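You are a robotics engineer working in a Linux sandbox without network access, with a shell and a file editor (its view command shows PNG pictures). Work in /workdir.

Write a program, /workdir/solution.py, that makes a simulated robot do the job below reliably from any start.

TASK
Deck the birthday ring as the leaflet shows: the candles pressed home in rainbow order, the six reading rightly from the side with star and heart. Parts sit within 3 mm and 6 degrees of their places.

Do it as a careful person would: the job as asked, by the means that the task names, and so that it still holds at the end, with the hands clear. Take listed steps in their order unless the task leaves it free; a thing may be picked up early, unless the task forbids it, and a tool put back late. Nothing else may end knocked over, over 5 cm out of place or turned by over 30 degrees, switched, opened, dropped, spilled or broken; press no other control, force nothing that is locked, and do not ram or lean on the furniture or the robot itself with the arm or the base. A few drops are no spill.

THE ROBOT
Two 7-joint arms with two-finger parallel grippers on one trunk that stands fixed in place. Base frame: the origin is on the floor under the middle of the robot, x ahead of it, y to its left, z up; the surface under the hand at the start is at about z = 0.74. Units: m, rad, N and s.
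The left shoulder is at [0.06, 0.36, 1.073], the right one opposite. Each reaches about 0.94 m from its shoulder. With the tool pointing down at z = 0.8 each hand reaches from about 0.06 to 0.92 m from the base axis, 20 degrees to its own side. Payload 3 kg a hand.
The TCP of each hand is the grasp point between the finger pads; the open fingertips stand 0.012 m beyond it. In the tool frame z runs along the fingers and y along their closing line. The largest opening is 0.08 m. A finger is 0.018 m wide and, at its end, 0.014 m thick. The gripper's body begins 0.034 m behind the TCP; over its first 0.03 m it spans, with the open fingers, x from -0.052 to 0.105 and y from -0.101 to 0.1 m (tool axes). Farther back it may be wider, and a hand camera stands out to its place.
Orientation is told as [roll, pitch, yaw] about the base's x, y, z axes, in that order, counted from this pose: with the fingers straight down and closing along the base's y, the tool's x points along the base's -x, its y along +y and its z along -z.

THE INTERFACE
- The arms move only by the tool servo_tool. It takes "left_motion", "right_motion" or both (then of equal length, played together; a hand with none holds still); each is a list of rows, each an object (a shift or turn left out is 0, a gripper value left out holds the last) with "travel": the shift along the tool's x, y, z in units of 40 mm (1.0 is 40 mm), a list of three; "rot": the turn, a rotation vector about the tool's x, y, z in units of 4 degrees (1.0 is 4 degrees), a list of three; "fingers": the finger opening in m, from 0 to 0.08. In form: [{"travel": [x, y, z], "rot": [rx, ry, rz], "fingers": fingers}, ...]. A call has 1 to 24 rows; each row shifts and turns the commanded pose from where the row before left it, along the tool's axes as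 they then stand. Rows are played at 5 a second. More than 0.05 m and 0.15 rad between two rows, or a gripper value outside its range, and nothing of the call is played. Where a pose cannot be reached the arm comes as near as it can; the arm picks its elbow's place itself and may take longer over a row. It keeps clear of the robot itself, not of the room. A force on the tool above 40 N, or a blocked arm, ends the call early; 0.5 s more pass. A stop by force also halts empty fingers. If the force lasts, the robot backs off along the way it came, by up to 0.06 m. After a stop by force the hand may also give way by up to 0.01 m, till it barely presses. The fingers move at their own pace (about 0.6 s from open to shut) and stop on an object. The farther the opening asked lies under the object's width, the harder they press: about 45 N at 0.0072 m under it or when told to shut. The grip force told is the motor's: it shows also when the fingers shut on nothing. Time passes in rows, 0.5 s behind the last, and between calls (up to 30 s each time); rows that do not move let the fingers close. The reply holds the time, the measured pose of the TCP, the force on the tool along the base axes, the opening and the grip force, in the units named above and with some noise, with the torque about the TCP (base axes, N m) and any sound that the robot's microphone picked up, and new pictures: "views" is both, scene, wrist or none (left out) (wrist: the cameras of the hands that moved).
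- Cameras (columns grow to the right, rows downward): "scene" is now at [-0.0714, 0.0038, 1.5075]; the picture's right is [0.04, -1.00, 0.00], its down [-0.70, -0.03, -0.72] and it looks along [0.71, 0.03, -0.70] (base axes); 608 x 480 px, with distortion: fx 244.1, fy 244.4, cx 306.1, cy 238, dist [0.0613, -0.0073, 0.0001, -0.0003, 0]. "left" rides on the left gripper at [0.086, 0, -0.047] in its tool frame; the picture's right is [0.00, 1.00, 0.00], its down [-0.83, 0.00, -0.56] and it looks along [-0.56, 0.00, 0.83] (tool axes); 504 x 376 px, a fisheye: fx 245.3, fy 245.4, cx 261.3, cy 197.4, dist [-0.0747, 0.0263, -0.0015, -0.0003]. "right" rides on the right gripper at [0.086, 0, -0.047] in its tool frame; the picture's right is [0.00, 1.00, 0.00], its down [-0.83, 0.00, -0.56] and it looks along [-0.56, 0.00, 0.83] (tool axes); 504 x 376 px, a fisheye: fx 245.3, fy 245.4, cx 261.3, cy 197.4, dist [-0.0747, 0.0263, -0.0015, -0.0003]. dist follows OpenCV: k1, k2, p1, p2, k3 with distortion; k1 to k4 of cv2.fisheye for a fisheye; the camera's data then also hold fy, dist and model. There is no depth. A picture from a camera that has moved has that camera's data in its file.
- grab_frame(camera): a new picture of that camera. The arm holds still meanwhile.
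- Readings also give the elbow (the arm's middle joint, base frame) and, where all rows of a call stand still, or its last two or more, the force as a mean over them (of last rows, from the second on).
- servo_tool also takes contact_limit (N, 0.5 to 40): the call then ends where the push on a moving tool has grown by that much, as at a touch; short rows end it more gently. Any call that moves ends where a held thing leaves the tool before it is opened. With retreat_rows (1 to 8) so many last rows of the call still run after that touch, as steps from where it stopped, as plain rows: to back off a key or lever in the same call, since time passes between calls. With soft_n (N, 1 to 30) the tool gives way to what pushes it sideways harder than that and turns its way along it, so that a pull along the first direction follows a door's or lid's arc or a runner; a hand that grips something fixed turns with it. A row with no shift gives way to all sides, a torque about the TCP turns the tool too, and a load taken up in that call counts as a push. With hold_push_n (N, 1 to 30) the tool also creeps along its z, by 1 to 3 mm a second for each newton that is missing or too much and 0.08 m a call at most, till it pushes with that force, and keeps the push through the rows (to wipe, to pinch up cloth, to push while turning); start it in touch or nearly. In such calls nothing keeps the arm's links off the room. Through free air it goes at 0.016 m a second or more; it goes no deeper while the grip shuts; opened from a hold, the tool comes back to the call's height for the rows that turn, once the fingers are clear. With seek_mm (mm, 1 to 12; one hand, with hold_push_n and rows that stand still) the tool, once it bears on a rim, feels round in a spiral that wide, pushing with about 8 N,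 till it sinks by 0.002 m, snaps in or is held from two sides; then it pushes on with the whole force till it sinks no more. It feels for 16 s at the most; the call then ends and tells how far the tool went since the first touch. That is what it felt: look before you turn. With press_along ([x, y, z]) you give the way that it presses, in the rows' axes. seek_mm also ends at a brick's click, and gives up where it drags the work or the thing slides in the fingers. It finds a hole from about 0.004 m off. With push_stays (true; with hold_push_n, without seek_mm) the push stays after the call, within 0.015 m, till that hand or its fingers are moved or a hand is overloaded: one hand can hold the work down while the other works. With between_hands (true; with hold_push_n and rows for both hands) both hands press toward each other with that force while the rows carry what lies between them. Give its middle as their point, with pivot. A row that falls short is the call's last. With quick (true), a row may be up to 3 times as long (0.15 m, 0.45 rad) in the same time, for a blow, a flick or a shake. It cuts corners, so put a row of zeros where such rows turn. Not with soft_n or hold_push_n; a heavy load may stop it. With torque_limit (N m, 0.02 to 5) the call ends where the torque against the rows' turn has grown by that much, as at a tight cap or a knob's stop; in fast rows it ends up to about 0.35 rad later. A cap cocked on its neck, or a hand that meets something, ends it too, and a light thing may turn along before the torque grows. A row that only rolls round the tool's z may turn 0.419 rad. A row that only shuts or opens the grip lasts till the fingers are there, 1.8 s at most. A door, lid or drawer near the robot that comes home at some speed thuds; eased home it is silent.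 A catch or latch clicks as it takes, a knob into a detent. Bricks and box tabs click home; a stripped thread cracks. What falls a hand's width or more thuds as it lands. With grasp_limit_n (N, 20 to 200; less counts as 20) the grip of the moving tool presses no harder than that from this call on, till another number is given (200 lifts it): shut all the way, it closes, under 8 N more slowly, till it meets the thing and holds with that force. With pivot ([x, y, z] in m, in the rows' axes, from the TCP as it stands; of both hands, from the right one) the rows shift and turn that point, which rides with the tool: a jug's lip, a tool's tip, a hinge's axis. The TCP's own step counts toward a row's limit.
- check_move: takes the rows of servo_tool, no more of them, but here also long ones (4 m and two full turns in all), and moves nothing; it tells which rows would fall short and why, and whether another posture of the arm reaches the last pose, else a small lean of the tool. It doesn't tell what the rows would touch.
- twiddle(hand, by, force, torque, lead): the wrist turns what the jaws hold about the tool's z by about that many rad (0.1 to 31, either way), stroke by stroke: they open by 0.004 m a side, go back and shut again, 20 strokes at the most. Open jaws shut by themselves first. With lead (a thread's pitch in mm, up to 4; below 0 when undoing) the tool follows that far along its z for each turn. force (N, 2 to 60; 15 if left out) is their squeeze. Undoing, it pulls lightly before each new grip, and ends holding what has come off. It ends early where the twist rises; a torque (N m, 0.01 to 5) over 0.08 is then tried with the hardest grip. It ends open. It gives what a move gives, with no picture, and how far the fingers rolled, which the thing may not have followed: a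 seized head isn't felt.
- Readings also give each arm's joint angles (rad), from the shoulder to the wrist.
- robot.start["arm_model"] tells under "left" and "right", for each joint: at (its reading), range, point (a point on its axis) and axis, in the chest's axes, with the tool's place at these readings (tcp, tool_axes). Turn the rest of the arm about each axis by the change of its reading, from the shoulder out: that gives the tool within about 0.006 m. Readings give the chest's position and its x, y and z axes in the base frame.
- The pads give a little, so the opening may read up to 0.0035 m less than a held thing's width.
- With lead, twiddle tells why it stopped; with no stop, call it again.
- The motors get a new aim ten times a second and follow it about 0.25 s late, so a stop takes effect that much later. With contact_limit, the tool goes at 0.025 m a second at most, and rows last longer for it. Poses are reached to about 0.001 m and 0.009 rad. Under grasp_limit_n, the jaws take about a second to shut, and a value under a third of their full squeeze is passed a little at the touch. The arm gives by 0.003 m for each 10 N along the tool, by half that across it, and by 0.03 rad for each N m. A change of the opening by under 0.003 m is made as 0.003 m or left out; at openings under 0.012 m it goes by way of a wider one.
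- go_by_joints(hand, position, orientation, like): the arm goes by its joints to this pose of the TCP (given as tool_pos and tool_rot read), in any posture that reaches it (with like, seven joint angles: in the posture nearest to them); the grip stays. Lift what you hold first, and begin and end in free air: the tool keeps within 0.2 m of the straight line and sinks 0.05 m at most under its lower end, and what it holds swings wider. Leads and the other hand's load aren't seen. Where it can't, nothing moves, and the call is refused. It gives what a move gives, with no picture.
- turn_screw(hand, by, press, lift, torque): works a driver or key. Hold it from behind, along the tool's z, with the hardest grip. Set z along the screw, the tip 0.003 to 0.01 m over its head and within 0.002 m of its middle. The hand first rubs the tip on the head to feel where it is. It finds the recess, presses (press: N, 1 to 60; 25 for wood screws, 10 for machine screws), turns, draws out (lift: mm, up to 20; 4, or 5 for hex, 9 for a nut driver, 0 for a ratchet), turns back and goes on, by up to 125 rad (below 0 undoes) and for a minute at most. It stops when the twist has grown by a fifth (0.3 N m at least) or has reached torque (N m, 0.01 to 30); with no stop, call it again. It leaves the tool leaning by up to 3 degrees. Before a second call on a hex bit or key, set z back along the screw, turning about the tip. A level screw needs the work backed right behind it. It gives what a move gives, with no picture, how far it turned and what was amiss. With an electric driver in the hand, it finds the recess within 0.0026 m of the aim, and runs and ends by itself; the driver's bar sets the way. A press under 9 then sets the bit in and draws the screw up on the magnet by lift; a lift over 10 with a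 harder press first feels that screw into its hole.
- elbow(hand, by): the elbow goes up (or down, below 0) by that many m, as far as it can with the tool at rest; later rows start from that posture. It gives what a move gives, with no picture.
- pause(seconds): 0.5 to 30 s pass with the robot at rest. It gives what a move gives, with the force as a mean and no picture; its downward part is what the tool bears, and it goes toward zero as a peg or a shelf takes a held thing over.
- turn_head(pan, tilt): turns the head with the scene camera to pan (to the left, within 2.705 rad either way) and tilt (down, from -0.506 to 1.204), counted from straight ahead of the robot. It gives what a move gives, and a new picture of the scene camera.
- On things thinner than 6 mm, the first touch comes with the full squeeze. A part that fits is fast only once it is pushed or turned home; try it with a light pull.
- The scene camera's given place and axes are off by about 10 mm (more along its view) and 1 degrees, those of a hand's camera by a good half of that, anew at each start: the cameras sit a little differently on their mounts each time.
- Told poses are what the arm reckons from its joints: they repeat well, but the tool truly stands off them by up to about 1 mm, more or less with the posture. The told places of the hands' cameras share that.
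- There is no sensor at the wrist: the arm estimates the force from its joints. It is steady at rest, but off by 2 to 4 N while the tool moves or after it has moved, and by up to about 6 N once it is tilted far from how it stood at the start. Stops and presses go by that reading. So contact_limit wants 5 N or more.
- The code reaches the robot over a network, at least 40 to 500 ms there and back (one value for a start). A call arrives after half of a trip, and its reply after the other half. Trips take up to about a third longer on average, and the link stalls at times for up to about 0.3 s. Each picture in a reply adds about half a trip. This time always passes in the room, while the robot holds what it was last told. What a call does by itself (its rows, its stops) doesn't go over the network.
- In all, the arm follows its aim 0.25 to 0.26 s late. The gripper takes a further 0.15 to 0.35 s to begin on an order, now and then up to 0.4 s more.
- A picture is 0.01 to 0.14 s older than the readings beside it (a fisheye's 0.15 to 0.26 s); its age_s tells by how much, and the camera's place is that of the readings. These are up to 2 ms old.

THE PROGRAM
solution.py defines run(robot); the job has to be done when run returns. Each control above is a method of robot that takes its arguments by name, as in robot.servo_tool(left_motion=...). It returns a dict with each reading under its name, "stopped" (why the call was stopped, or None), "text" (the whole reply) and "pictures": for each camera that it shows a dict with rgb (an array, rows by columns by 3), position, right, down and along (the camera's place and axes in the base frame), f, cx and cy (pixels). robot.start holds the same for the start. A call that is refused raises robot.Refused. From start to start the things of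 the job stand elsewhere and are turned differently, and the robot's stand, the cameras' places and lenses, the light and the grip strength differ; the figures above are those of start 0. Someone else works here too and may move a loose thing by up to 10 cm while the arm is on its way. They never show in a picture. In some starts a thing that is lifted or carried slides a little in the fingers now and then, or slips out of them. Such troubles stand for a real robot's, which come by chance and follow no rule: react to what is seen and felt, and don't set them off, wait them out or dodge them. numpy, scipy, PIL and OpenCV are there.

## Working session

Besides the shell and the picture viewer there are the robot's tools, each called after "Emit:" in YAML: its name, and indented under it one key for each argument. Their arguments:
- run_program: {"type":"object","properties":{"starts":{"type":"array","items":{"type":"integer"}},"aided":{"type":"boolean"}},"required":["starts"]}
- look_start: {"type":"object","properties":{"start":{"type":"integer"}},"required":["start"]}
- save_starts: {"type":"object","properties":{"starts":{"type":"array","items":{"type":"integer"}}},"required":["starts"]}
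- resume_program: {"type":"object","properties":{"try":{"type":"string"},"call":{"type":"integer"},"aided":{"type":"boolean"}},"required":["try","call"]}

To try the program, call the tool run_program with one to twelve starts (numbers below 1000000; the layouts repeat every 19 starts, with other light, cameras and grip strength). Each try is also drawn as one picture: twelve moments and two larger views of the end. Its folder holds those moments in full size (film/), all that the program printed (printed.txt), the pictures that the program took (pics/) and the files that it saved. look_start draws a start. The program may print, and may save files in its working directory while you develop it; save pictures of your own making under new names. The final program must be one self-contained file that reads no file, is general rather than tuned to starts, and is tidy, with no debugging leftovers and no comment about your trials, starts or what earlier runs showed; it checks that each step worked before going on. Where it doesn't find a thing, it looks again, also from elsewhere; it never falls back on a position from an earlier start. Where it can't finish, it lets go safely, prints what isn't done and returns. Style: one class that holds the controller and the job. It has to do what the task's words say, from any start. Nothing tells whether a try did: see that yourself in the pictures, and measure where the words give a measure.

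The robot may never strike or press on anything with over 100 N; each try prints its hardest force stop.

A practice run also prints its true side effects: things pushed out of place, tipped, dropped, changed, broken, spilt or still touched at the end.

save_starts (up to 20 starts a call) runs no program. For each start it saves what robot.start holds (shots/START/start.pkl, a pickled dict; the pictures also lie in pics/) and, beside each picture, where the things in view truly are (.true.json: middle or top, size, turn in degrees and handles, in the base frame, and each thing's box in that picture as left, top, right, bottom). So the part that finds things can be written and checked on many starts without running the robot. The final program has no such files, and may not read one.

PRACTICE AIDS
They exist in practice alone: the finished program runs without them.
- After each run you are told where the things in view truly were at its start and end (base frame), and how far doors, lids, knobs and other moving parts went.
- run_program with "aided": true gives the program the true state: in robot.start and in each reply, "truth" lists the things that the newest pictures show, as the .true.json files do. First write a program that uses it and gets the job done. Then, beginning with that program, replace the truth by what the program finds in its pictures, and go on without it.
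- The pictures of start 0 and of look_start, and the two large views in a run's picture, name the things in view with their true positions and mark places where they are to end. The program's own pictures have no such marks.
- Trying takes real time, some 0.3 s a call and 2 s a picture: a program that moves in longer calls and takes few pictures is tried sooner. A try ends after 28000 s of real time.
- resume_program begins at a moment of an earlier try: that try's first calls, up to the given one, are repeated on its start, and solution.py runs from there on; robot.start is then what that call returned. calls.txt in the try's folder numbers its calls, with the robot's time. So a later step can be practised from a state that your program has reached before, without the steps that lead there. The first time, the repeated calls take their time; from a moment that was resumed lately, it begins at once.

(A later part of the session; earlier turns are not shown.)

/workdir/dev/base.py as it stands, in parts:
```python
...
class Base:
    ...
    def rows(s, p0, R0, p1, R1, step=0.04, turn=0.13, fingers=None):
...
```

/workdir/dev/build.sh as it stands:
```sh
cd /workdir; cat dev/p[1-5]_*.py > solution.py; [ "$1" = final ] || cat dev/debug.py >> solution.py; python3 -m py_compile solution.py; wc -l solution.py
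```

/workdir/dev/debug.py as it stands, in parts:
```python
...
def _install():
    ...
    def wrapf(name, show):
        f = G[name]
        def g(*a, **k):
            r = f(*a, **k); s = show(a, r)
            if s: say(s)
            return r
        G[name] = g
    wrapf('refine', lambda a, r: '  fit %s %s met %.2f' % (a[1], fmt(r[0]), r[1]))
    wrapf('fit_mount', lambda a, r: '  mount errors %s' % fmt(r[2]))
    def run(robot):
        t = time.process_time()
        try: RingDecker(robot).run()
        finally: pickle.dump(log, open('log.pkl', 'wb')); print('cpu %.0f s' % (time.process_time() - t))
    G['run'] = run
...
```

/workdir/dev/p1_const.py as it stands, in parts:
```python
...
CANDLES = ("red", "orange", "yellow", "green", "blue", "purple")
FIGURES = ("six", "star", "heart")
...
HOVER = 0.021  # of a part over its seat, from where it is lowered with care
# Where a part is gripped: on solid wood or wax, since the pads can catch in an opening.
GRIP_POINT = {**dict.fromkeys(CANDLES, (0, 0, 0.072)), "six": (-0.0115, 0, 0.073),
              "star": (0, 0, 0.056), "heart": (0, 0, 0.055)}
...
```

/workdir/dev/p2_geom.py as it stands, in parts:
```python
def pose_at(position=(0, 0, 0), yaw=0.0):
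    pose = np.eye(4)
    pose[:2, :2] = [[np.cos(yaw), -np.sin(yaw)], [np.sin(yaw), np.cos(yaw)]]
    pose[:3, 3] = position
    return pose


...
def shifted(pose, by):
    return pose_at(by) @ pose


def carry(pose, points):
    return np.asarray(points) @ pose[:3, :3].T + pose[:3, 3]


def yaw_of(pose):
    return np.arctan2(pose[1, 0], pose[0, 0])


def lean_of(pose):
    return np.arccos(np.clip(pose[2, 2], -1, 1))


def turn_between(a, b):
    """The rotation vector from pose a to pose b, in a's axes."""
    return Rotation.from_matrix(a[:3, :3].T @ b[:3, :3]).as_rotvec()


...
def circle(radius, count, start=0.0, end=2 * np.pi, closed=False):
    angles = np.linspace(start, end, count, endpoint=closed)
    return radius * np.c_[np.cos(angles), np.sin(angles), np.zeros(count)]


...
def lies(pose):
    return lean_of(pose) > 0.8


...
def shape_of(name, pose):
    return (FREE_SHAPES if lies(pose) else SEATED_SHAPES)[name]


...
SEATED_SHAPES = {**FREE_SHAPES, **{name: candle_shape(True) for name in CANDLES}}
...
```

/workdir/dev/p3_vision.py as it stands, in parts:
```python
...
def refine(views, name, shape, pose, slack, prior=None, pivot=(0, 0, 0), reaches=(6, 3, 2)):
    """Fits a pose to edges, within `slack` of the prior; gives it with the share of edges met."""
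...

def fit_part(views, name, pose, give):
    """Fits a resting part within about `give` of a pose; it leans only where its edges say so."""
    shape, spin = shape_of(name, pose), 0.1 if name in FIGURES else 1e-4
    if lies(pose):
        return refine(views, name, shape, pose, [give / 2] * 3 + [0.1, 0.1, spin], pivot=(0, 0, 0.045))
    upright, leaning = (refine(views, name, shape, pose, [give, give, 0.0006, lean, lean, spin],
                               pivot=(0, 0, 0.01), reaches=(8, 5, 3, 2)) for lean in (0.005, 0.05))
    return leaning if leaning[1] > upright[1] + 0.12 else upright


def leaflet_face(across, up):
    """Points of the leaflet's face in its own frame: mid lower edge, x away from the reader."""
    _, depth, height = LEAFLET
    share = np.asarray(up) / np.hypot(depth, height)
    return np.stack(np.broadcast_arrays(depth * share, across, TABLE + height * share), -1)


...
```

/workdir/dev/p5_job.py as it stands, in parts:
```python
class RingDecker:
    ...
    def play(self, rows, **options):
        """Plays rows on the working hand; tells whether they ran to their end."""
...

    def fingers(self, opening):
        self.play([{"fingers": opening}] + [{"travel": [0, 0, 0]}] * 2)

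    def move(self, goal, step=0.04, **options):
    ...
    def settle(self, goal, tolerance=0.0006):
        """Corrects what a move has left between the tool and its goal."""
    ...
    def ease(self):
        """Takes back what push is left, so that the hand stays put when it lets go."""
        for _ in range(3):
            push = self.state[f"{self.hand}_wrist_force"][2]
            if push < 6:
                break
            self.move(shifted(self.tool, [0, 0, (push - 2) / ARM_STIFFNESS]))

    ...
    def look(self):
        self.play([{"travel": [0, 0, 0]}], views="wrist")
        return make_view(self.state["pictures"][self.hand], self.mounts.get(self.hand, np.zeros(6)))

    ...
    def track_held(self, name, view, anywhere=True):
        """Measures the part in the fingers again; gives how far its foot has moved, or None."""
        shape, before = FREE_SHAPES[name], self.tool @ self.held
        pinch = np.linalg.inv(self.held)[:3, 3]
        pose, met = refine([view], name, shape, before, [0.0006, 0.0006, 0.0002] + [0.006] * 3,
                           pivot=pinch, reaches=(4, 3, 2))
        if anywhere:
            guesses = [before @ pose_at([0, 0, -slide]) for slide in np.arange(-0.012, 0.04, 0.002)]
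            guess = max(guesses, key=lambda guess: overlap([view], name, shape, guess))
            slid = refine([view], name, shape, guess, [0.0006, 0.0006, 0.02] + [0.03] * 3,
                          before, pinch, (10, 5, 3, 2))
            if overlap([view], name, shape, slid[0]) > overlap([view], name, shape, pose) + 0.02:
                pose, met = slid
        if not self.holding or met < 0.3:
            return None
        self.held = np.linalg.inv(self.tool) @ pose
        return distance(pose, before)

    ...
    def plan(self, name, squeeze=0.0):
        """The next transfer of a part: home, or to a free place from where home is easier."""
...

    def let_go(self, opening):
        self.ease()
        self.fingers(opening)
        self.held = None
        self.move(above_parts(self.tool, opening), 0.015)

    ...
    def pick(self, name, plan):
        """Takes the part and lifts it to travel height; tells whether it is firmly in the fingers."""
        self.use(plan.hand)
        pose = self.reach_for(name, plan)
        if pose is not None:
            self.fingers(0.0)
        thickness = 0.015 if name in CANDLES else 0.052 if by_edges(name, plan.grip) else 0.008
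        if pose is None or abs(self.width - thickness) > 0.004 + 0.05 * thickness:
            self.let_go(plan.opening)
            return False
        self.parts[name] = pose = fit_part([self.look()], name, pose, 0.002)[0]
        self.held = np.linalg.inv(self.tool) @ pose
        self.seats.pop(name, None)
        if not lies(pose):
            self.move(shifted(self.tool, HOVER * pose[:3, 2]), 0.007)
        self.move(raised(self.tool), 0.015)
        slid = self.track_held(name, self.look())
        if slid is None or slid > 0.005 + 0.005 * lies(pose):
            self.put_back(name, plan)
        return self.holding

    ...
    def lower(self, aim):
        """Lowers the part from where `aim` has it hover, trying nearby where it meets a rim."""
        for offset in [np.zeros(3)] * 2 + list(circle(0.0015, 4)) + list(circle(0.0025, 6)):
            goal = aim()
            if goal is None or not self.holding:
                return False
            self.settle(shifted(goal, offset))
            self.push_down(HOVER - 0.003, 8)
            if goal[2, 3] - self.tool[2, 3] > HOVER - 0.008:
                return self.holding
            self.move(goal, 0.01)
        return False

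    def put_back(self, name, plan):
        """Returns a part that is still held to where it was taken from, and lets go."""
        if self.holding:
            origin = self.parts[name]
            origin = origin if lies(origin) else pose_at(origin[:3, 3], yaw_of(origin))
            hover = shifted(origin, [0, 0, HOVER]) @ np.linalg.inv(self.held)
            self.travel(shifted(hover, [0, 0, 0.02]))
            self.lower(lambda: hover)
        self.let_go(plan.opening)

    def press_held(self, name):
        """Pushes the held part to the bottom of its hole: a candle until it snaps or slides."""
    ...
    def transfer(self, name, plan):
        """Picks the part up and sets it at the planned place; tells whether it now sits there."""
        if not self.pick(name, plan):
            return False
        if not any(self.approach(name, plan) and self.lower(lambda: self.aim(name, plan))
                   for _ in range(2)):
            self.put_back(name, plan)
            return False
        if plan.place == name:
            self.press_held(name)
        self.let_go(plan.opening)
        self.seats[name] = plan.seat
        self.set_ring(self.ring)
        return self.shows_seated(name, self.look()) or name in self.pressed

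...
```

```bash
cd /workdir && cat > /tmp/t2.py <<'EOF'
import re,glob,numpy as np
for d in sorted(glob.glob('runs/01[2345]_*/trace.txt')):
    T=open(d).read().split('\n'); print(d)
    for i,l in enumerate(T):
        if l.strip().startswith('PICK'):
            name=l.split()[1]; j=i+1; rows=[]
            while j<len(T) and not T[j].strip().startswith('pick'): rows.append(T[j].strip()); j+=1
            def P(s): return np.array([float(x) for x in re.search(r'<(\S+) (\S+) (\S+) y(\S+) l(\S+)>',s).groups()])
            try:
                k=[n for n,r in enumerate(rows) if r.startswith('locate')][0]
                pre=P(rows[k]); fits=[r for r in rows[k+1:] if r.startswith('fit')]
                tool=P([r for r in rows[k+1:] if 'pic' in r][0]); w=[r for r in rows[k+1:] if 'pic' in r][0].split(' w')[1][:6]
                a=np.radians(tool[3]); R=np.array([[np.cos(a),np.sin(a)],[-np.sin(a),np.cos(a)]])
                up,le=P(fits[0]),P(fits[1]); held=[r for r in rows if r.startswith('held')][0]
                print('  %-7s w%s tilt%3.0f pre->post'%(name,w,tool[4]),np.round(R@(up-pre)[:2],1),'dz%.1f'%(up-pre)[2],'lean fit',np.round(R@(le-pre)[:2],1),le[4],fits[0][-4:],fits[1][-4:],held)
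            except Exception as e: print('  ',name,'?',e)
EOF
python3 /tmp/t2.py
```

```text
runs/012_start11/trace.txt
  six     w0.0076 tilt  5 pre->post [0.5 0.3] dz-0.1 lean fit [0.5 0.2] 0.2 0.89 0.78 held <-4.9 -0.6 76.2 y0.6 l4.7> moved 0.001064
  green   w0.0149 tilt  0 pre->post [-0.5  0.7] dz0.3 lean fit [-0.7  0.5] 0.5 0.66 0.76 held <-0.5 -0.7 73.7 y150.0 l0.3> moved 0.0004167
  yellow  w0.0149 tilt  0 pre->post [-0.2 -0.6] dz0.0 lean fit [-0.1 -0.1] 0.5 0.83 0.74 held <-0.5 1.0 74.6 y134.8 l0.5> moved 0.0005015
  blue    w0.0149 tilt  5 pre->post [-0.5  0.1] dz0.4 lean fit [ 0.6 -0.1] 0.2 0.82 0.48 held <7.3 -0.5 95.4 y134.9 l5.2> moved 0.02199
  blue    w0.0149 tilt  5 pre->post [-0.3 -0.6] dz0.5 lean fit [ 1.3 -0.1] 0.2 0.74 0.76 held <7.3 0.3 73.0 y134.9 l5.1> moved 0.0007868
  orange  w0.0150 tilt  0 pre->post [0.1 0.5] dz0.2 lean fit [0.2 0. ] 0.1 0.61 0.63 held <-1.1 -0.4 73.4 y-165.1 l0.4> moved 0.0006418
  purple  w0.0149 tilt  1 pre->post [-0.1  0.1] dz0.3 lean fit [-0.3 -0.8] 0.3 0.74 0.76 held <0.1 0.2 73.7 y135.0 l0.3> moved 0.000235
  red     w0.0150 tilt  0 pre->post [-0.3 -0.1] dz0.0 lean fit [0. 0.] 0.2 0.58 0.61 held <-0.5 -0.3 73.9 y-164.9 l0.3> moved 0.0001067
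  heart   w0.0079 tilt  5 pre->post [0.3 0. ] dz0.5 lean fit [1.2 0.8] 0.5 0.91 0.84 held <-4.6 -0.2 56.1 y179.7 l5.0> moved 0.0003919
  star    w0.0079 tilt  5 pre->post [-0.3  0.6] dz0.5 lean fit [-0.3 -0.1] 0.6 0.58 0.66 held <5.2 -0.7 56.9 y-178.2 l5.1> moved 0.00031
runs/012_start5/trace.txt
  six     w0.0077 tilt  5 pre->post [0.7 0.4] dz-0.3 lean fit [ 1.1 -0.7] 0.6 0.91 0.78 held <-5.3 -0.1 75.8 y-1.1 l5.2> moved 0.0009413
  green   w0.0150 tilt  0 pre->post [-0.2  0.2] dz0.3 lean fit [ 0.  -0.4] 0.1 0.66 0.80 held <0.2 -0.2 74.1 y-150.0 l0.3> moved 0.0003648
  yellow  w0.0147 tilt  0 pre->post [0.2 0.9] dz0.4 lean fit [-0.1  1. ] 0.4 0.67 0.72 held <-0.0 -0.7 73.3 y119.6 l0.3> moved 0.0004503
  blue    w0.0150 tilt  0 pre->post [ 0.1 -0. ] dz0.3 lean fit [-0.4 -0.8] 0.2 0.71 0.75 held <-0.1 -0.4 73.6 y120.0 l0.2> moved 0.0002398
  orange  w0.0150 tilt  0 pre->post [0.2 0.6] dz0.6 lean fit [-0.1  0.3] 0.8 0.68 0.75 held <0.6 -0.9 73.9 y-165.1 l0.7> moved 0.0003333
  purple  w0.0150 tilt  5 pre->post [0.1 0.3] dz0.6 lean fit [-0.1 -0. ] 0.1 0.73 0.80 held <6.5 -0.4 72.7 y119.7 l5.0> moved 0.0002931
  red     w0.0150 tilt  0 pre->post [-0.7 -0.3] dz0.1 lean fit [-0.5 -1. ] 0.1 0.69 0.79 held <-0.7 0.2 74.1 y-164.8 l0.2> moved 0.0003176
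  heart   w0.0080 tilt  0 pre->post [-0.  -0.4] dz0.2 lean fit [ 1.  -0.3] 0.5 0.91 0.88 held <-0.1 0.3 57.2 y179.4 l0.7> moved 0.0002753
  star    w0.0080 tilt  5 pre->post [ 0.9 -0.1] dz-0.1 lean fit [ 0.7 -0.5] 0.3 0.64 0.65 held <4.9 0.3 57.7 y179.0 l4.9> moved 0.0005877
runs/013_start0/trace.txt
  six     w0.0076 tilt  0 pre->post [ 0.4 -1.7] dz0.3 lean fit [ 0.1 -2.2] 0.6 0.91 0.95 held <-0.0 2.4 76.0 y179.7 l0.5> moved 0.0002556
  green   w0.0148 tilt  0 pre->post [-0.1 -0.1] dz0.3 lean fit [1.4 0.1] 0.1 0.64 0.90 held <-0.1 0.6 73.8 y-135.1 l0.2> moved 0.0004367
  yellow  w0.0148 tilt 15 pre->post [-0.8 -1.2] dz0.1 lean fit [ 0.3 -1.4] 0.1 0.73 0.81 held <19.4 1.2 71.3 y134.2 l15.2> moved 0.0008444
  orange  w0.0148 tilt 20 pre->post [-0.6 -1.7] dz0.6 lean fit [-1.  -1.2] 0.2 0.64 0.71 held <26.1 1.5 69.6 y118.4 l20.3> moved 0.0007513
  blue    w0.0148 tilt  0 pre->post [-0.6 -0.2] dz0.2 lean fit [-0.8  0.9] 0.5 0.68 0.72 held <-0.6 0.1 74.4 y-165.0 l0.1> moved 0.0003885
  red     w0.0148 tilt 20 pre->post [-0.2 -1.7] dz0.7 lean fit [ 1.9 -1.9] 0.4 0.62 0.68 held <25.4 1.5 68.2 y118.3 l20.1> moved 0.001203
  purple  w0.0148 tilt 10 pre->post [0. 0.] dz0.2 lean fit [ 0.7 -0.3] 0.3 0.65 0.77 held <12.8 0.1 72.4 y-164.6 l10.0> moved 0.0002755
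  heart   w0.0080 tilt  0 pre->post [-0.4 -2.1] dz0.4 lean fit [ 0.6 -1.4] 0.3 0.93 0.87 held <-0.5 1.7 57.2 y0.5 l0.2> moved 0.0001456
  star    w0.0080 tilt  5 pre->post [-0.4 -2.1] dz-0.1 lean fit [ 0.3 -2.3] 0.5 0.64 0.70 held <4.4 2.0 58.1 y-0.7 l4.4> moved 0.0002159
runs/013_start1/trace.txt
  six     w0.0074 tilt  5 pre->post [-0.2 -0.2] dz0.5 lean fit [ 1.7 -0.1] 1.0 0.84 0.83 held <7.1 0.5 75.0 y178.3 l5.0> moved 0.001023
  green   w0.0148 tilt  0 pre->post [-0.5 -0.3] dz0.3 lean fit [0.5 0.5] 0.5 0.82 0.82 held <-0.7 0.4 74.0 y-165.0 l0.3> moved 0.0001524
  green   w0.0148 tilt  5 pre->post [ 0.4 -0.3] dz0.2 lean fit [-0.7 -0.5] 0.4 0.78 0.80 held <5.4 0.1 74.1 y134.8 l4.9> moved 0.001272
  yellow  w0.0148 tilt 10 pre->post [-0.5  0.1] dz0.4 lean fit [-0.1  0.2] 0.3 0.63 0.67 held <12.0 0.0 73.1 y104.8 l10.0> moved 0.0003549
  blue    w0.0148 tilt 15 pre->post [-0.4  0.1] dz0.6 lean fit [ 0.3 -0.2] 0.1 0.65 0.86 held <19.1 -0.5 71.6 y104.5 l14.9> moved 0.0007851
  orange  w0.0148 tilt 10 pre->post [-0.3  0. ] dz0.3 lean fit [-0.4  0.2] 0.1 0.65 0.77 held <12.4 -0.8 73.1 y134.6 l10.1> moved 0.0003607
  purple  w0.0148 tilt 25 pre->post [-0.5  1.1] dz0.9 lean fit [0.7 1.8] 0.6 0.85 0.92 held <31.7 -0.7 66.8 y117.6 l25.4> moved 0.001486
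  red     w0.0148 tilt  0 pre->post [-0.3 -0.1] dz0.5 lean fit [-1.   0.4] 0.5 0.69 0.77 held <-0.1 0.1 73.5 y-164.9 l0.6> moved 0.0003879
   heart ? list index out of range
  heart   w0.0078 tilt  5 pre->post [-0.2  0.7] dz0.2 lean fit [-0.9 -1.1] 0.9 0.90 0.57 held <4.1 -0.9 65.9 y0.2 l3.5> moved 0.008632
  heart   w0.0078 tilt  5 pre->post [-0.2  0.7] dz0.0 lean fit [1.2 0.5] 0.3 0.76 0.72 held <5.6 -0.1 57.2 y179.1 l5.1> moved 0.0009668
   star ? list index out of range
   star ? list index out of range
   star ? list index out of range
   star ? list index out of range
   star ? list index out of range
   star ? list index out of range
   star ? list index out of range
   star ? list index out of range
   star ? list index out of range
   star ? list index out of range
   star ? list index out of range
   star ? list index out of range
   star ? list index out of range
runs/013_start14/trace.txt
  six     w0.0075 tilt  5 pre->post [0.7 0.1] dz-0.2 lean fit [0.  0.9] 0.5 0.89 0.67 held <-10.3 -1.2 75.7 y0.6 l8.0> moved 0.003938
runs/013_start4/trace.txt
  six     w0.0077 tilt  5 pre->post [-0.1  1.1] dz0.4 lean fit [0.8 0.2] 0.5 0.88 0.89 held <7.5 -0.7 75.1 y-179.2 l4.9> moved 0.0003993
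  six     w0.0081 tilt  5 pre->post [2.4 0.1] dz-0.2 lean fit [ 2.5 -0.6] 0.2 0.75 0.65 held <-4.2 -0.2 76.4 y0.0 l5.3> moved 0.0001489
  green   w0.0150 tilt  0 pre->post [-0.4 -0.3] dz0.5 lean fit [ 0.4 -0.1] 0.5 0.65 0.76 held <-0.1 0.3 73.9 y-165.3 l0.2> moved 0.0005587
  yellow  w0.0150 tilt 10 pre->post [-0.   0.3] dz0.3 lean fit [1.1 0.3] 0.1 0.78 0.75 held <-12.4 0.0 72.4 y-164.8 l10.0> moved 0.0002063
  orange  w0.0150 tilt 20 pre->post [-0.8 -0.1] dz0.8 lean fit [ 0.2 -0.6] 0.5 0.72 0.84 held <25.0 0.6 68.3 y-164.3 l20.4> moved 0.0007003
  blue    w0.0150 tilt  0 pre->post [-0.1  0.2] dz0.1 lean fit [-0.2  0.3] 0.2 0.65 0.71 held <-0.8 0.2 73.3 y179.7 l0.1> moved 0.000269
  red     w0.0150 tilt 20 pre->post [-0.2 -0.5] dz0.4 lean fit [-0.3  0.2] 0.1 0.72 0.56 held <32.9 0.3 90.7 y-163.5 l20.6> moved 0.0231
  red     w0.0150 tilt 20 pre->post [-0.7 -0.1] dz0.3 lean fit [-0.3 -0.6] 0.3 0.74 0.83 held <24.1 -0.2 69.9 y-164.2 l19.9> moved 0.000392
  purple  w0.0150 tilt  0 pre->post [-0.2 -0.3] dz0.6 lean fit [-0.8 -0.5] 0.2 0.64 0.76 held <-0.5 -0.0 74.0 y-180.0 l0.2> moved 0.0002275
  heart   w0.0081 tilt  0 pre->post [ 0.6 -0.5] dz0.1 lean fit [ 1.  -1.1] 0.2 0.85 0.78 held <1.2 -0.2 56.2 y-0.2 l0.1> moved 0.0002334
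  star    w0.0081 tilt  5 pre->post [-0.9  0. ] dz-0.2 lean fit [0.1 1.2] 0.7 0.67 0.72 held <4.0 -0.4 58.8 y1.4 l4.6> moved 0.0001764
runs/013_start7/trace.txt
  six     w0.0076 tilt 20 pre->post [-0.4 -0. ] dz0.8 lean fit [ 0.4 -0.2] 0.3 0.81 0.77 held <25.9 0.4 70.4 y179.5 l20.0> moved 0.0003265
  green   w0.0151 tilt 10 pre->post [-0.3  0.1] dz0.3 lean fit [-0.1  0.2] 0.1 0.74 0.90 held <13.2 -0.3 72.5 y-134.2 l10.1> moved 0.0004628
  yellow  w0.0148 tilt 15 pre->post [-0.1  0.2] dz0.2 lean fit [-0.1 -0. ] 0.3 0.76 0.80 held <19.7 0.2 71.6 y149.3 l15.1> moved 0.0003664
  blue    w0.0148 tilt  0 pre->post [-0.   0.2] dz0.0 lean fit [-0.2  0.7] 0.6 0.76 0.76 held <-0.2 0.2 73.8 y149.8 l0.2> moved 0.0005747
  orange  w0.0148 tilt  0 pre->post [-0.2  0.1] dz0.1 lean fit [-0.7  1.1] 0.1 0.69 0.75 held <-0.2 -0.5 73.3 y-179.9 l0.4> moved 0.0002079
  purple  w0.0148 tilt  5 pre->post [-0.3 -0.1] dz0.3 lean fit [0.2 0.4] 0.1 0.71 0.82 held <6.4 0.0 73.1 y150.1 l4.7> moved 0.0005553
  red     w0.0148 tilt  5 pre->post [-0.2  0.2] dz0.2 lean fit [0. 0.] 0.2 0.73 0.79 held <6.5 -0.1 73.6 y-180.0 l4.7> moved 0.0003105
  heart   w0.0078 tilt  5 pre->post [-0.2  0.1] dz0.1 lean fit [0.1 0.1] 0.1 0.88 0.84 held <4.8 0.1 57.7 y179.6 l4.9> moved 0.0006294
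  star    w0.0081 tilt 10 pre->post [ 0.3 -0.5] dz0.4 lean fit [ 0.2 -0.1] 0.1 0.71 0.74 held <9.6 0.1 56.5 y0.3 l9.9> moved 0.0003199
runs/013_start8/trace.txt
  six     w0.0078 tilt 15 pre->post [-0.1  1. ] dz-0.1 lean fit [0.  1.7] 0.4 0.80 0.84 held <-18.7 -0.9 73.8 y-1.1 l14.8> moved 0.000569
  green   w0.0150 tilt  0 pre->post [-0.1 -0.4] dz0.2 lean fit [ 0.4 -0.1] 0.4 0.88 1.07 held <0.4 0.5 74.0 y-135.0 l0.0> moved 0.0003882
  yellow  w0.0150 tilt  5 pre->post [-0.8 -0.4] dz0.1 lean fit [0.6 0.1] 0.4 0.88 0.83 held <5.5 0.6 73.4 y-135.1 l5.0> moved 0.0005647
  orange  w0.0150 tilt 20 pre->post [-0.4 -0.4] dz0.5 lean fit [ 0.8 -0.8] 0.2 0.83 0.33 held <24.8 -0.0 69.3 y-133.0 l19.9> moved None
  orange  w0.0147 tilt 20 pre->post [-0.8 -0.9] dz0.2 lean fit [ 0.4 -1.6] 0.5 0.85 0.85 held <25.2 0.5 69.5 y-133.5 l20.3> moved 0.001421
  blue    w0.0147 tilt  0 pre->post [-0.4  0. ] dz0.3 lean fit [-0.2 -0.3] 0.4 0.76 0.79 held <0.1 0.3 74.2 y-165.0 l0.2> moved 0.0001705
  red     w0.0150 tilt 25 pre->post [-0.9 -1.4] dz0.6 lean fit [ 0.3 -2.7] 0.4 0.90 0.82 held <31.1 0.5 66.4 y-132.5 l25.4> moved 0.0009595
  purple  w0.0147 tilt  5 pre->post [-0.3  0.4] dz0.5 lean fit [-0.  -0.4] 0.2 0.72 0.82 held <6.2 0.6 74.1 y-165.2 l5.0> moved 0.0001398
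  star    w0.0081 tilt 20 pre->post [-1.3  0.8] dz-0.3 lean fit [-1.3  1.7] 0.1 0.78 0.84 held <19.3 -0.6 55.6 y179.9 l20.0> moved 0.0003363
  heart   w0.0081 tilt  5 pre->post [-0.3  0.7] dz0.3 lean fit [-0.2  0.4] 0.5 0.88 0.95 held <5.0 -0.8 56.8 y179.4 l4.9> moved 0.0005179
runs/015_start1/trace.txt
  six     w0.0074 tilt 10 pre->post [-0.1 -0.5] dz0.5 lean fit [-0.3 -0.6] 1.2 0.76 0.78 held <0.1 0.7 73.8 y179.1 l9.8> moved 0.000482
runs/015_start14/trace.txt
  six     w0.0078 tilt 10 pre->post [0.6 0.7] dz0.3 lean fit [0.1 0.7] 0.3 0.74 0.76 held <-1.7 -1.3 76.3 y2.2 l10.4> moved 0.002099
  green   w0.0150 tilt  0 pre->post [-0.3  0.1] dz0.3 lean fit [-0.5  0.2] 0.5 0.69 0.72 held <0.1 0.2 71.8 y-150.1 l0.1> moved 0.0003279
  yellow  w0.0150 tilt  0 pre->post [-0.1  0.3] dz0.3 lean fit [0.  0.2] 0.2 0.73 0.73 held <-0.4 0.1 71.6 y-150.0 l0.1> moved 0.0005736
  blue    w0.0150 tilt  0 pre->post [-0.3 -0.3] dz0.3 lean fit [-0.2 -0.3] 0.2 0.74 0.74 held <-0.6 -0.0 71.7 y-149.8 l0.1> moved 7.974e-05
  orange  w0.0150 tilt  0 pre->post [-0.5  0.4] dz0.3 lean fit [-0.3  0.4] 0.7 0.72 0.69 held <-0.5 -0.1 72.0 y180.0 l0.1> moved 0.0004766
  purple  w0.0150 tilt  0 pre->post [-0.3 -0.3] dz0.4 lean fit [-0.3 -0.3] 0.2 0.68 0.68 held <-0.2 0.2 71.5 y-150.1 l0.2> moved 0.0001571
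  red     w0.0150 tilt 10 pre->post [-0.6 -0.2] dz0.1 lean fit [-0.8 -0.2] 0.1 0.68 0.69 held <12.2 -0.6 70.8 y-164.7 l10.0> moved 0.0001853
  star    w0.0081 tilt 15 pre->post [-0.1  0.4] dz0.1 lean fit [-0.2  0.2] 0.3 0.69 0.70 held <14.9 -0.4 53.5 y-178.9 l15.0> moved 0.0001163
  heart   w0.0081 tilt  0 pre->post [ 0.4 -0.1] dz0.5 lean fit [ 0.1 -0.1] 0.8 0.85 0.85 held <0.9 -0.2 54.7 y-180.0 l0.1> moved 0.0003908
```

```bash
cd /workdir && awk '/PUT_BACK/{f=1} f' runs/015_start14/trace.txt | cut -c1-260 | head -34; grep -n -i "left the tool\|slid\|slip" runs/01[0-5]*/trace.txt | cut -c1-330
```

```text
 PUT_BACK six plan(left six 0.6)
  ~25 l <619.0 -76.7 920.8 y161.4 l6.5> F[0.6, 0.1, 1.2] w0.0000 t282  stopped in row 3 (left hand): the held thing left the tool; the commanded pose is now the measured one 
  LOWER 
  lower  -> False
  ~3 l <618.6 -76.7 920.8 y161.4 l6.5> F[0.3, 0.3, 1.8] w0.0321 t284   
  ~1 l <618.6 -76.7 920.9 y161.4 l6.5> F[0.3, 0.2, 1.8] w0.0321 t285   
 put_back six -> None
transfer six -> False
FIND [six] [[0.619, -0.077, 0.921],[0.797, 0.319, 0.751]]
 ~5 l <579.1 -77.6 959.6 y-177.7 l0.1> F[0.5, -0.4, 0.3] w0.0801 t287   
 ~1 l <579.1 -77.8 959.9 y-177.8 l0.0> F[0.5, -0.3, 0.4] w0.0801 t288 pic41  
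 ~13 l <610.6 -38.6 960.1 y101.9 l0.1> F[1.8, 0.3, 0.7] w0.0801 t291   
 ~1 l <610.0 -38.2 960.0 y101.9 l0.1> F[1.9, 0.3, 0.3] w0.0801 t292 pic42  
   fit ring <648.0 18.7 765.9 y158.5 l0.1> met 0.88
   fit six <611.7 -74.7 750.3 y160.1 l0.1> met 0.55
   fit six <611.3 -74.5 750.3 y160.1 l0.4> met 0.58
 locate six 1 True <611.7 -74.7 750.3 y160.1 l0.1>
find  -> None
plan green -> plan(right green 0.2)
plan yellow -> plan(right yellow 0.2)
TRANSFER green plan(right green 0.2)
 PICK green plan(right green 0.2)
  ~17 l <360.5 560.1 1060.8 y-162.7 l0.3> F[-0.3, 0.2, -0.3] w0.0801 t298   
  ~15 r <728.4 -316.9 876.2 y-150.0 l0.0> F[-2.2, 1.0, -0.1] w0.0315 t301   
  ~1 r <728.2 -317.2 876.0 y-150.1 l0.0> F[-1.1, 1.0, -0.8] w0.0315 t303 pic43  
    fit green <727.7 -316.0 750.2 y0.0 l0.1> met 0.73
    fit green <727.6 -316.2 750.1 y-0.0 l0.5> met 0.75
  locate green 1 True <727.7 -316.0 750.2 y0.0 l0.1>
  ~1 r <727.0 -315.6 876.1 y-150.0 l0.0> F[-1.4, 0.1, -0.4] w0.0315 t304   
  ~11 r <728.2 -316.8 822.5 y-150.1 l0.0> F[-1.6, 0.2, -0.4] w0.0315 t307 {'contact_limit': 8}  
  ~1 r <727.8 -315.4 822.3 y-150.0 l0.0> F[-1.6, 0.5, 0.0] w0.0315 t308   
  ~3 r <727.8 -315.4 822.4 y-150.1 l0.4> F[-1.4, 0.1, -0.1] w0.0150 t310   
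  ~1 r <727.8 -315.4 822.4 y-150.1 l0.4> F[-1.6, 0.1, 0.0] w0.0150 t311 pic44  
    fit green <728.0 -315.9 750.5 y0.0 l0.4> met 0.69
runs/013_start8/trace.txt:240:  ~12 r <720.9 -179.3 875.5 y-134.8 l19.7> F[-0.8, -0.2, -2.4] w0.0000 t227  stopped in row 5 (right hand): the held thing left the tool; the commanded pose is now the measured one 
runs/015_start14/trace.txt:341:  ~25 l <619.0 -76.7 920.8 y161.4 l6.5> F[0.6, 0.1, 1.2] w0.0000 t282  stopped in row 3 (left hand): the held thing left the tool; the commanded pose is now the measured one 
```

```bash
cd /workdir && mkdir -p dev/bak2 && cp dev/p[1-5]_*.py dev/bak2/ && python3 - <<'EOF'
import re
def sub(f,a,b,n=1):
    s=open(f).read(); assert s.count(a)==n,(f,a,s.count(a)); open(f,'w').write(s.replace(a,b))
f='dev/p1_const.py'
sub(f,'"six": (-0.0115, 0, 0.073),','"six": (-0.007, 0, 0.078),')
sub(f,'''# Where a part is gripped''','''# Where to try next when a part meets a rim: toward the hand's camera and across, in mm.
NUDGES = ((0, 0), (0, 0), (1.5, 0), (-1.5, 0), (0, 1.2), (0, -1.2), (3, 0), (-3, 0),
          (2, 1.6), (-2, -1.6), (2, -1.6), (-2, 1.6))
# Where a part is gripped''')
f='dev/p3_vision.py'
sub(f,'''def fit_part(views, name, pose, give):
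    """Fits a resting part within about `give` of a pose; it leans only where its edges say so."""
    shape, spin = shape_of(name, pose), 0.1 if name in FIGURES else 1e-4
''','''def fit_part(views, name, pose, give, spin=0.1):
    """Fits a resting part within about `give` of a pose; it leans only where its edges say so."""
    shape, spin = shape_of(name, pose), spin if name in FIGURES else 1e-4
''')
sub(f,'''def leaflet_face(''','''def stands_upright(view, name, pose):
    """Whether a view along a figure's edge shows it standing straight, near that pose."""
    pose, met = refine([view], name, SEATED_SHAPES[name], pose_at(pose[:3, 3], yaw_of(pose)),
                       [0.002, 0.002, 0.0006, 0.05, 0.005, 0.01], pivot=(0, 0, 0.01),
                       reaches=(12, 8, 5, 3, 2))
    return met > 0.35 and lean_of(pose) < np.radians(2)


def leaflet_face(''')
f='dev/p5_job.py'
sub(f,'''    def fingers(self, opening):
        self.play([{"fingers": opening}] + [{"travel": [0, 0, 0]}] * 2)
''','''    def fingers(self, opening, **options):
        self.play([{"fingers": opening}] + [{"travel": [0, 0, 0]}] * 2, **options)

    def grip(self, name):
        """Shuts hard on a candle, which must be pushed, and gently on a figure, which else clings."""
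        self.fingers(0.0, grasp_limit_n=200 if name in CANDLES else 20)
''')
sub(f,'''        pose, met = refine([view], name, shape, before, [0.0006, 0.0006, 0.0002] + [0.006] * 3,
                           pivot=pinch, reaches=(4, 3, 2))''','''        pose, met = refine([view], name, shape, before, [0.0006, 0.0006, 0.0002, 0.006, 0.006, 1e-4],
                           pivot=pinch, reaches=(4, 3, 2))''')
sub(f,'''[0.0006, 0.0006, 0.02] + [0.03] * 3,''','''[0.0006, 0.0006, 0.02, 0.03, 0.03, 1e-4],''')
sub(f,'''    def let_go(self, opening):
        self.ease()
        self.fingers(opening)
        self.held = None
''','''    def let_go(self, opening, name=None):
        """Opens the fingers and lifts them; sets a figure straight that a pad has pulled aslant."""
        self.ease()
        standing = name in FIGURES and self.holding and not lies(self.tool @ self.held)
        self.fingers(opening)
        for _ in range(3 * standing):
            if stands_upright(self.look(), name, self.tool @ self.held):
                break
            self.grip(name)
            self.fingers(opening)
        self.held = None
''')
sub(f,'''        if pose is not None:
            self.fingers(0.0)
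''','''        if pose is not None:
            self.grip(name)
''')
sub(f,'''        self.parts[name] = pose = fit_part([self.look()], name, pose, 0.002)[0]
''','''        squared = pose @ pose_at(yaw=turn_between(pose @ plan.grip, self.tool) @ plan.grip[2, :3])
        self.parts[name] = pose = fit_part([self.look()], name, squared, 0.002, spin=1e-4)[0]
''')
sub(f,'''        for offset in [np.zeros(3)] * 2 + list(circle(0.0015, 4)) + list(circle(0.0025, 6)):
''','''        for along, across in np.array(NUDGES) / 1000:
''')
sub(f,'''            self.settle(shifted(goal, offset))
''','''            self.settle(shifted(goal, carry(pose_at(yaw=yaw_of(goal)), [along, across, 0])))
''')
sub(f,'''            self.lower(lambda: hover)
        self.let_go(plan.opening)''','''            self.lower(lambda: hover)
        self.let_go(plan.opening, name)''')
sub(f,'''            self.press_held(name)
        self.let_go(plan.opening)''','''            self.press_held(name)
        self.let_go(plan.opening, name)''')
f='dev/debug.py'
sub(f,"""    wrapf('fit_mount',""","""    wrapf('stands_upright', lambda a, r: 'upright %s %s' % (a[1], r))
    wrapf('fit_mount',""")
EOF
cat > dev/summ.py <<'EOF'
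"""One line per try: pushes needed per insertion, snaps, failures, plans."""
import sys,re,glob
for pat in sys.argv[1:]:
  for d in sorted(glob.glob('/workdir/runs/'+pat),key=lambda s:(s.split('/')[-1][:3],int(s.split('start')[-1]))):
    try: T=open(d+'/trace.txt').read().split('\n')
    except Exception: continue
    o=[];n=0;ins=False;top=0;ex=''
    for l in T:
        s=l.strip()
        if s.startswith('TRANSFER'): cur=s.split()[1][:3]+':'+s.split('(')[1][0]; n=0; ex=''; pl=s.split()[3]; ex+='' if pl==s.split()[1] else '>'+pl
        if s.startswith(('INSERT','LOWER')): ins=True
        if s.startswith(('insert','lower')): ins=False
        if ins and 'contact_limit' in s: n+=1
        if s.startswith('PUT_BACK'): ex+='B'
        if 'snap' in s: ex+='*'
        if s.startswith('upright') and s.endswith('False'): ex+='L'
        if s.startswith('press_from_above'): o.append('TOP'+ex[-1:])
        if s.startswith('shows_seated') and s.endswith('False'): o.append('?'+s.split()[1])
        if 'left the tool' in s: ex+='DROP'
        if 'passed its limit' in s: ex+='F40'
        if 'thud' in s: ex+='THUD'
        if 'fall short' in s or 'fell short' in s: ex+='SHORT'
        if s.startswith('held') and s.split()[-1]!='None' and float(s.split()[-1])>0.0025: ex+='(slid%.0f)'%(1000*float(s.split()[-1]))
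        if s.startswith('transfer'): o.append(cur+str(n)+ex+('' if s.endswith('True') else '!'))
    print(d.split('/')[-1],' '.join(o))
EOF
python3 dev/plantest.py | tail -22; sh dev/build.sh
```

```text
0 six l-5 gre r yel l15 ora l20 blu r red l20(c3.0 s0.672) pur r10 hea l sta l 1.0
1 six l5 gre>red r(c3.4 s0.654) gre l5 yel l10 blu l15 ora r5 pur r25(c2.7 s0.700) red r hea l5 sta l 2.2
2 six l5 gre r yel l blu r ora l5 pur l red l hea l sta l 0.7
3 six r5 gre r yel r blu r ora r pur r red r hea l sta l 0.5
4 six>heart l5(c3.7 s0.602) six r-5 gre r yel r10 ora r20 blu r red r20 pur r hea l sta l 0.8
5 six l-5 gre r yel l blu l ora r pur l5 red r hea l sta l5 0.6
6 six r5 gre r yel r blu r ora r pur r red r hea r sta r 0.5
7 six l20 gre r10 yel r15 blu r ora r pur r5 red r5 hea l sta l10 0.7
8 six l10 gre r yel r5 ora r20 blu r red r25(c2.8 s0.699) pur r5 sta l20 hea l5 0.9
9 six l5 gre r yel l blu r ora l pur r red l hea l sta l 0.6
10 six l5 gre r-5 yel r blu r ora r pur r red r hea l sta l 0.5
11 six l-5 gre r yel l blu l5 ora r pur l red r hea l-5 sta l 0.5
12 six r-5 gre r yel r blu r ora r pur r red r hea l sta l 0.7
13 six l10 gre r yel l10 blu r ora r5 pur r red r hea l sta l 0.8
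14 six l-5 gre r yel r blu r ora r pur r red r10 sta l25(c2.9 s0.551) hea l 0.8
15 six l gre r yel r blu r ora r5 pur r red r5 hea l sta l 0.8
16 six l5 gre r yel r10 ora r20 blu r red r25 pur r5 hea l sta l 0.7
17 six l10 gre r yel r blu r ora r pur r red r hea l sta l 0.7
18 six l-5 gre r yel r blu r ora r pur r5 red r5 hea l sta l 0.5
1292 solution.py
```

Emit:
run_program:
  starts: [1,14,3,6,9,10]
  aided: true

```text
start 1: the program ran to its end; ended at 497 s after 284 calls; force stops 0; side effects: none; picture: runs/020_start1/film.png
truly, at the start (base frame, m): birthday ring middle [0.739, 0.126, 0.753], turned -13.0 degrees; number six middle [0.737, 0.388, 0.801], turned -21.0 degrees; wooden star middle [0.719, 0.341, 0.785], turned -21.0 degrees; wooden heart middle [0.755, 0.434, 0.783], turned -21.0 degrees; birthday candle middle [0.727, -0.171, 0.797], turned -124.0 degrees; birthday candle middle [0.649, -0.178, 0.797], turned -124.0 degrees; birthday candle middle [0.705, -0.095, 0.797], turned -124.0 degrees; birthday candle middle [0.699, -0.212, 0.797], turned -124.0 degrees; birthday candle middle [0.677, -0.137, 0.797], turned -124.0 degrees; birthday candle middle [0.755, -0.129, 0.797], turned -124.0 degrees; candle block middle [0.702, -0.154, 0.754], turned -124.0 degrees; figure holder middle [0.737, 0.388, 0.753], turned -111.0 degrees
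truly, at the end (base frame, m): birthday ring middle [0.738, 0.126, 0.753], turned -13.0 degrees; number six middle [0.76, 0.223, 0.801], turned -13.0 degrees; wooden star middle [0.684, 0.041, 0.785], turned -13.0 degrees; wooden heart middle [0.751, 0.027, 0.783], turned -13.0 degrees; birthday candle middle [0.643, 0.096, 0.798], turned -106.0 degrees; birthday candle middle [0.646, 0.164, 0.798], turned -106.0 degrees; birthday candle middle [0.692, 0.215, 0.798], turned -61.0 degrees; birthday candle middle [0.818, 0.186, 0.798], turned -93.0 degrees; birthday candle middle [0.838, 0.121, 0.798], turned -76.0 degrees; birthday candle middle [0.812, 0.058, 0.798], turned -76.0 degrees
! transfer star t445
The ring is decked.
cpu 17 s

start 14: the program ran to its end; ended at 115 s after 45 calls; force stops 0; side effects: none; picture: runs/020_start14/film.png
truly, at the start (base frame, m): birthday ring middle [0.648, 0.018, 0.753], turned 159.0 degrees; number six middle [0.797, 0.318, 0.801], turned 35.0 degrees; wooden star middle [0.826, 0.277, 0.785], turned 35.0 degrees; wooden heart middle [0.769, 0.359, 0.783], turned 35.0 degrees; birthday candle middle [0.733, -0.266, 0.797], turned -96.0 degrees; birthday candle middle [0.668, -0.31, 0.797], turned -96.0 degrees; birthday candle middle [0.678, -0.21, 0.797], turned -96.0 degrees; birthday candle middle [0.728, -0.316, 0.797], turned -96.0 degrees; birthday candle middle [0.673, -0.26, 0.797], turned -96.0 degrees; birthday candle middle [0.738, -0.216, 0.797], turned -96.0 degrees; candle block middle [0.703, -0.263, 0.754], turned -96.0 degrees; card game middle [0.44, 0.9, 0.749], turned 4.0 degrees; raisin box middle [0.58, 0.92, 0.749], turned -10.0 degrees
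truly, at the end (base frame, m): birthday ring middle [0.648, 0.018, 0.753], turned 159.0 degrees; number six middle [0.86, 0.382, 0.758], turned -58.0 degrees; wooden star middle [0.825, 0.277, 0.785], turned 34.0 degrees; wooden heart middle [0.769, 0.36, 0.783], turned 34.0 degrees; birthday candle middle [0.733, -0.266, 0.797], turned -96.0 degrees; birthday candle middle [0.668, -0.31, 0.797], turned -96.0 degrees; birthday candle middle [0.678, -0.21, 0.797], turned -96.0 degrees; birthday candle middle [0.728, -0.316, 0.797], turned -96.0 degrees; birthday candle middle [0.673, -0.26, 0.797], turned -96.0 degrees; birthday candle middle [0.738, -0.216, 0.797], turned -96.0 degrees
! transfer six t96
Stopped: found no way to set the six.
Not at its place: six, green, yellow, blue, orange, purple, red, heart, star.
cpu 11 s

start 3: the program ran to its end; ended at 705 s after 473 calls; force stops 0; side effects: none; picture: runs/020_start3/film.png
truly, at the start (base frame, m): birthday ring middle [0.551, -0.005, 0.753], turned 92.0 degrees; number six middle [0.547, 0.25, 0.801], turned -24.0 degrees; wooden star middle [0.527, 0.204, 0.785], turned -24.0 degrees; wooden heart middle [0.566, 0.296, 0.783], turned -24.0 degrees; birthday candle middle [0.636, -0.327, 0.797], turned -111.0 degrees; birthday candle middle [0.561, -0.351, 0.797], turned -111.0 degrees; birthday candle middle [0.598, -0.258, 0.797], turned -111.0 degrees; birthday candle middle [0.617, -0.373, 0.797], turned -111.0 degrees; birthday candle middle [0.58, -0.305, 0.797], turned -111.0 degrees; birthday candle middle [0.654, -0.28, 0.797], turned -111.0 degrees; figure holder middle [0.547, 0.25, 0.753], turned -114.0 degrees; candle block middle [0.608, -0.316, 0.754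], turned -111.0 degrees; leaflet middle [0.859, -0.056, 0.873], turned -87.0 degrees
truly, at the end (base frame, m): birthday ring middle [0.551, -0.006, 0.753], turned 92.0 degrees; number six middle [0.451, -0.009, 0.801], turned 93.0 degrees; wooden star middle [0.646, -0.036, 0.785], turned -88.0 degrees; wooden heart middle [0.643, 0.032, 0.783], turned -88.0 degrees; birthday candle middle [0.604, -0.09, 0.798], turned -35.0 degrees; birthday candle middle [0.537, -0.105, 0.798], turned -80.0 degrees; birthday candle middle [0.477, -0.073, 0.798], turned -64.0 degrees; birthday candle middle [0.472, 0.056, 0.798], turned -109.0 degrees; birthday candle middle [0.53, 0.092, 0.798], turned -124.0 degrees; birthday candle middle [0.598, 0.083, 0.798], turned -94.0 degrees; card game middle [0.34, 0.85, 0.749], turned 4.0 degrees
! lower  t156
! lower  t224
! lower  t293
! transfer six t311
! transfer star t650
The ring is decked.
cpu 21 s

start 6: the program ran to its end; ended at 459 s after 226 calls; force stops 0; side effects: none; picture: runs/020_start6/film.png
truly, at the start (base frame, m): birthday ring middle [0.637, -0.118, 0.753], turned 90.0 degrees; number six middle [0.556, 0.172, 0.801], turned 2.0 degrees; wooden star middle [0.558, 0.122, 0.785], turned 2.0 degrees; wooden heart middle [0.555, 0.222, 0.783], turned 2.0 degrees; birthday candle middle [0.577, -0.359, 0.797], turned -62.0 degrees; birthday candle middle [0.547, -0.431, 0.797], turned -62.0 degrees; birthday candle middle [0.501, -0.342, 0.797], turned -62.0 degrees; birthday candle middle [0.6, -0.403, 0.797], turned -62.0 degrees; birthday candle middle [0.524, -0.387, 0.797], turned -62.0 degrees; birthday candle middle [0.554, -0.315, 0.797], turned -62.0 degrees; candle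 block middle [0.551, -0.373, 0.754], turned -62.0 degrees; figure holder middle [0.556, 0.172, 0.753], turned -88.0 degrees; leaflet middle [0.911, 0.024, 0.873], turned -94.0 degrees
truly, at the end (base frame, m): birthday ring middle [0.637, -0.117, 0.753], turned 89.0 degrees; number six middle [0.537, -0.116, 0.801], turned 90.0 degrees; wooden star middle [0.731, -0.153, 0.785], turned 89.0 degrees; wooden heart middle [0.731, -0.084, 0.783], turned 89.0 degrees; birthday candle middle [0.686, -0.204, 0.798], turned 11.0 degrees; birthday candle middle [0.619, -0.215, 0.798], turned -17.0 degrees; birthday candle middle [0.56, -0.181, 0.798], turned 12.0 degrees; birthday candle middle [0.561, -0.052, 0.798], turned -32.0 degrees; birthday candle middle [0.621, -0.018, 0.798], turned -46.0 degrees; birthday candle middle [0.688, -0.031, 0.798], turned -45.0 degrees; candle block middle [0.551, -0.373, 0.754], turned -62.0 degrees; raisin box middle [0.48, 0.82, 0.749], turned -10.0 degrees
The ring is decked.
cpu 16 s

start 9: the program ran to its end; ended at 450 s after 239 calls; force stops 0; side effects: none; picture: runs/020_start9/film.png
truly, at the start (base frame, m): birthday ring middle [0.602, 0.073, 0.753], turned -87.0 degrees; number six middle [0.514, 0.326, 0.801], turned -17.0 degrees; wooden star middle [0.5, 0.278, 0.785], turned -17.0 degrees; wooden heart middle [0.528, 0.374, 0.783], turned -17.0 degrees; birthday candle middle [0.551, -0.208, 0.797], turned -121.0 degrees; birthday candle middle [0.473, -0.22, 0.797], turned -121.0 degrees; birthday candle middle [0.525, -0.135, 0.797], turned -121.0 degrees; birthday candle middle [0.525, -0.251, 0.797], turned -121.0 degrees; birthday candle middle [0.499, -0.177, 0.797],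 turned -121.0 degrees; birthday candle middle [0.577, -0.166, 0.797], turned -121.0 degrees; figure holder middle [0.514, 0.326, 0.753], turned -107.0 degrees; candle block middle [0.525, -0.193, 0.754], turned -121.0 degrees
truly, at the end (base frame, m): birthday ring middle [0.602, 0.072, 0.753], turned -87.0 degrees; number six middle [0.702, 0.077, 0.801], turned -87.0 degrees; wooden star middle [0.506, 0.102, 0.785], turned -87.0 degrees; wooden heart middle [0.51, 0.033, 0.783], turned -87.0 degrees; birthday candle middle [0.548, 0.156, 0.798], turned -105.0 degrees; birthday candle middle [0.614, 0.172, 0.798], turned -120.0 degrees; birthday candle middle [0.675, 0.14, 0.798], turned -147.0 degrees; birthday candle middle [0.682, 0.012, 0.798], turned -27.0 degrees; birthday candle middle [0.624, -0.025, 0.798], turned -90.0 degrees; birthday candle middle [0.556, -0.017, 0.798], turned -102.0 degrees; figure holder middle [0.513, 0.324, 0.753], turned -107.0 degrees
The ring is decked.
cpu 15 s

start 10: the program ran to its end; ended at 429 s after 225 calls; force stops 0; side effects: none; picture: runs/020_start10/film.png
truly, at the start (base frame, m): birthday ring middle [0.636, -0.024, 0.753], turned -21.0 degrees; number six middle [0.592, 0.248, 0.801], turned 8.0 degrees; wooden star middle [0.6, 0.198, 0.785], turned 8.0 degrees; wooden heart middle [0.585, 0.297, 0.783], turned 8.0 degrees; birthday candle middle [0.725, -0.315, 0.797], turned -109.0 degrees; birthday candle middle [0.652, -0.342, 0.797], turned -109.0 degrees; birthday candle middle [0.685, -0.248, 0.797], turned -109.0 degrees; birthday candle middle [0.708, -0.362, 0.797], turned -109.0 degrees; birthday candle middle [0.668, -0.295, 0.797], turned -109.0 degrees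; birthday candle middle [0.741, -0.268, 0.797], turned -109.0 degrees; figure holder middle [0.592, 0.248, 0.753], turned -82.0 degrees; candle block middle [0.697, -0.305, 0.754], turned -109.0 degrees
truly, at the end (base frame, m): birthday ring middle [0.635, -0.024, 0.753], turned -21.0 degrees; number six middle [0.671, 0.069, 0.801], turned -21.0 degrees; wooden star middle [0.569, -0.099, 0.785], turned -21.0 degrees; wooden heart middle [0.633, -0.123, 0.783], turned -21.0 degrees; birthday candle middle [0.536, -0.039, 0.798], turned -86.0 degrees; birthday candle middle [0.55, 0.028, 0.798], turned -86.0 degrees; birthday candle middle [0.603, 0.071, 0.798], turned -115.0 degrees; birthday candle middle [0.723, 0.024, 0.798], turned 35.0 degrees; birthday candle middle [0.733, -0.044, 0.798], turned 5.0 degrees; birthday candle middle [0.698, -0.102, 0.798], turned -40.0 degrees; card game middle [0.39, 0.85, 0.749], turned 4.0 degrees
The ring is decked.
cpu 15 s
```

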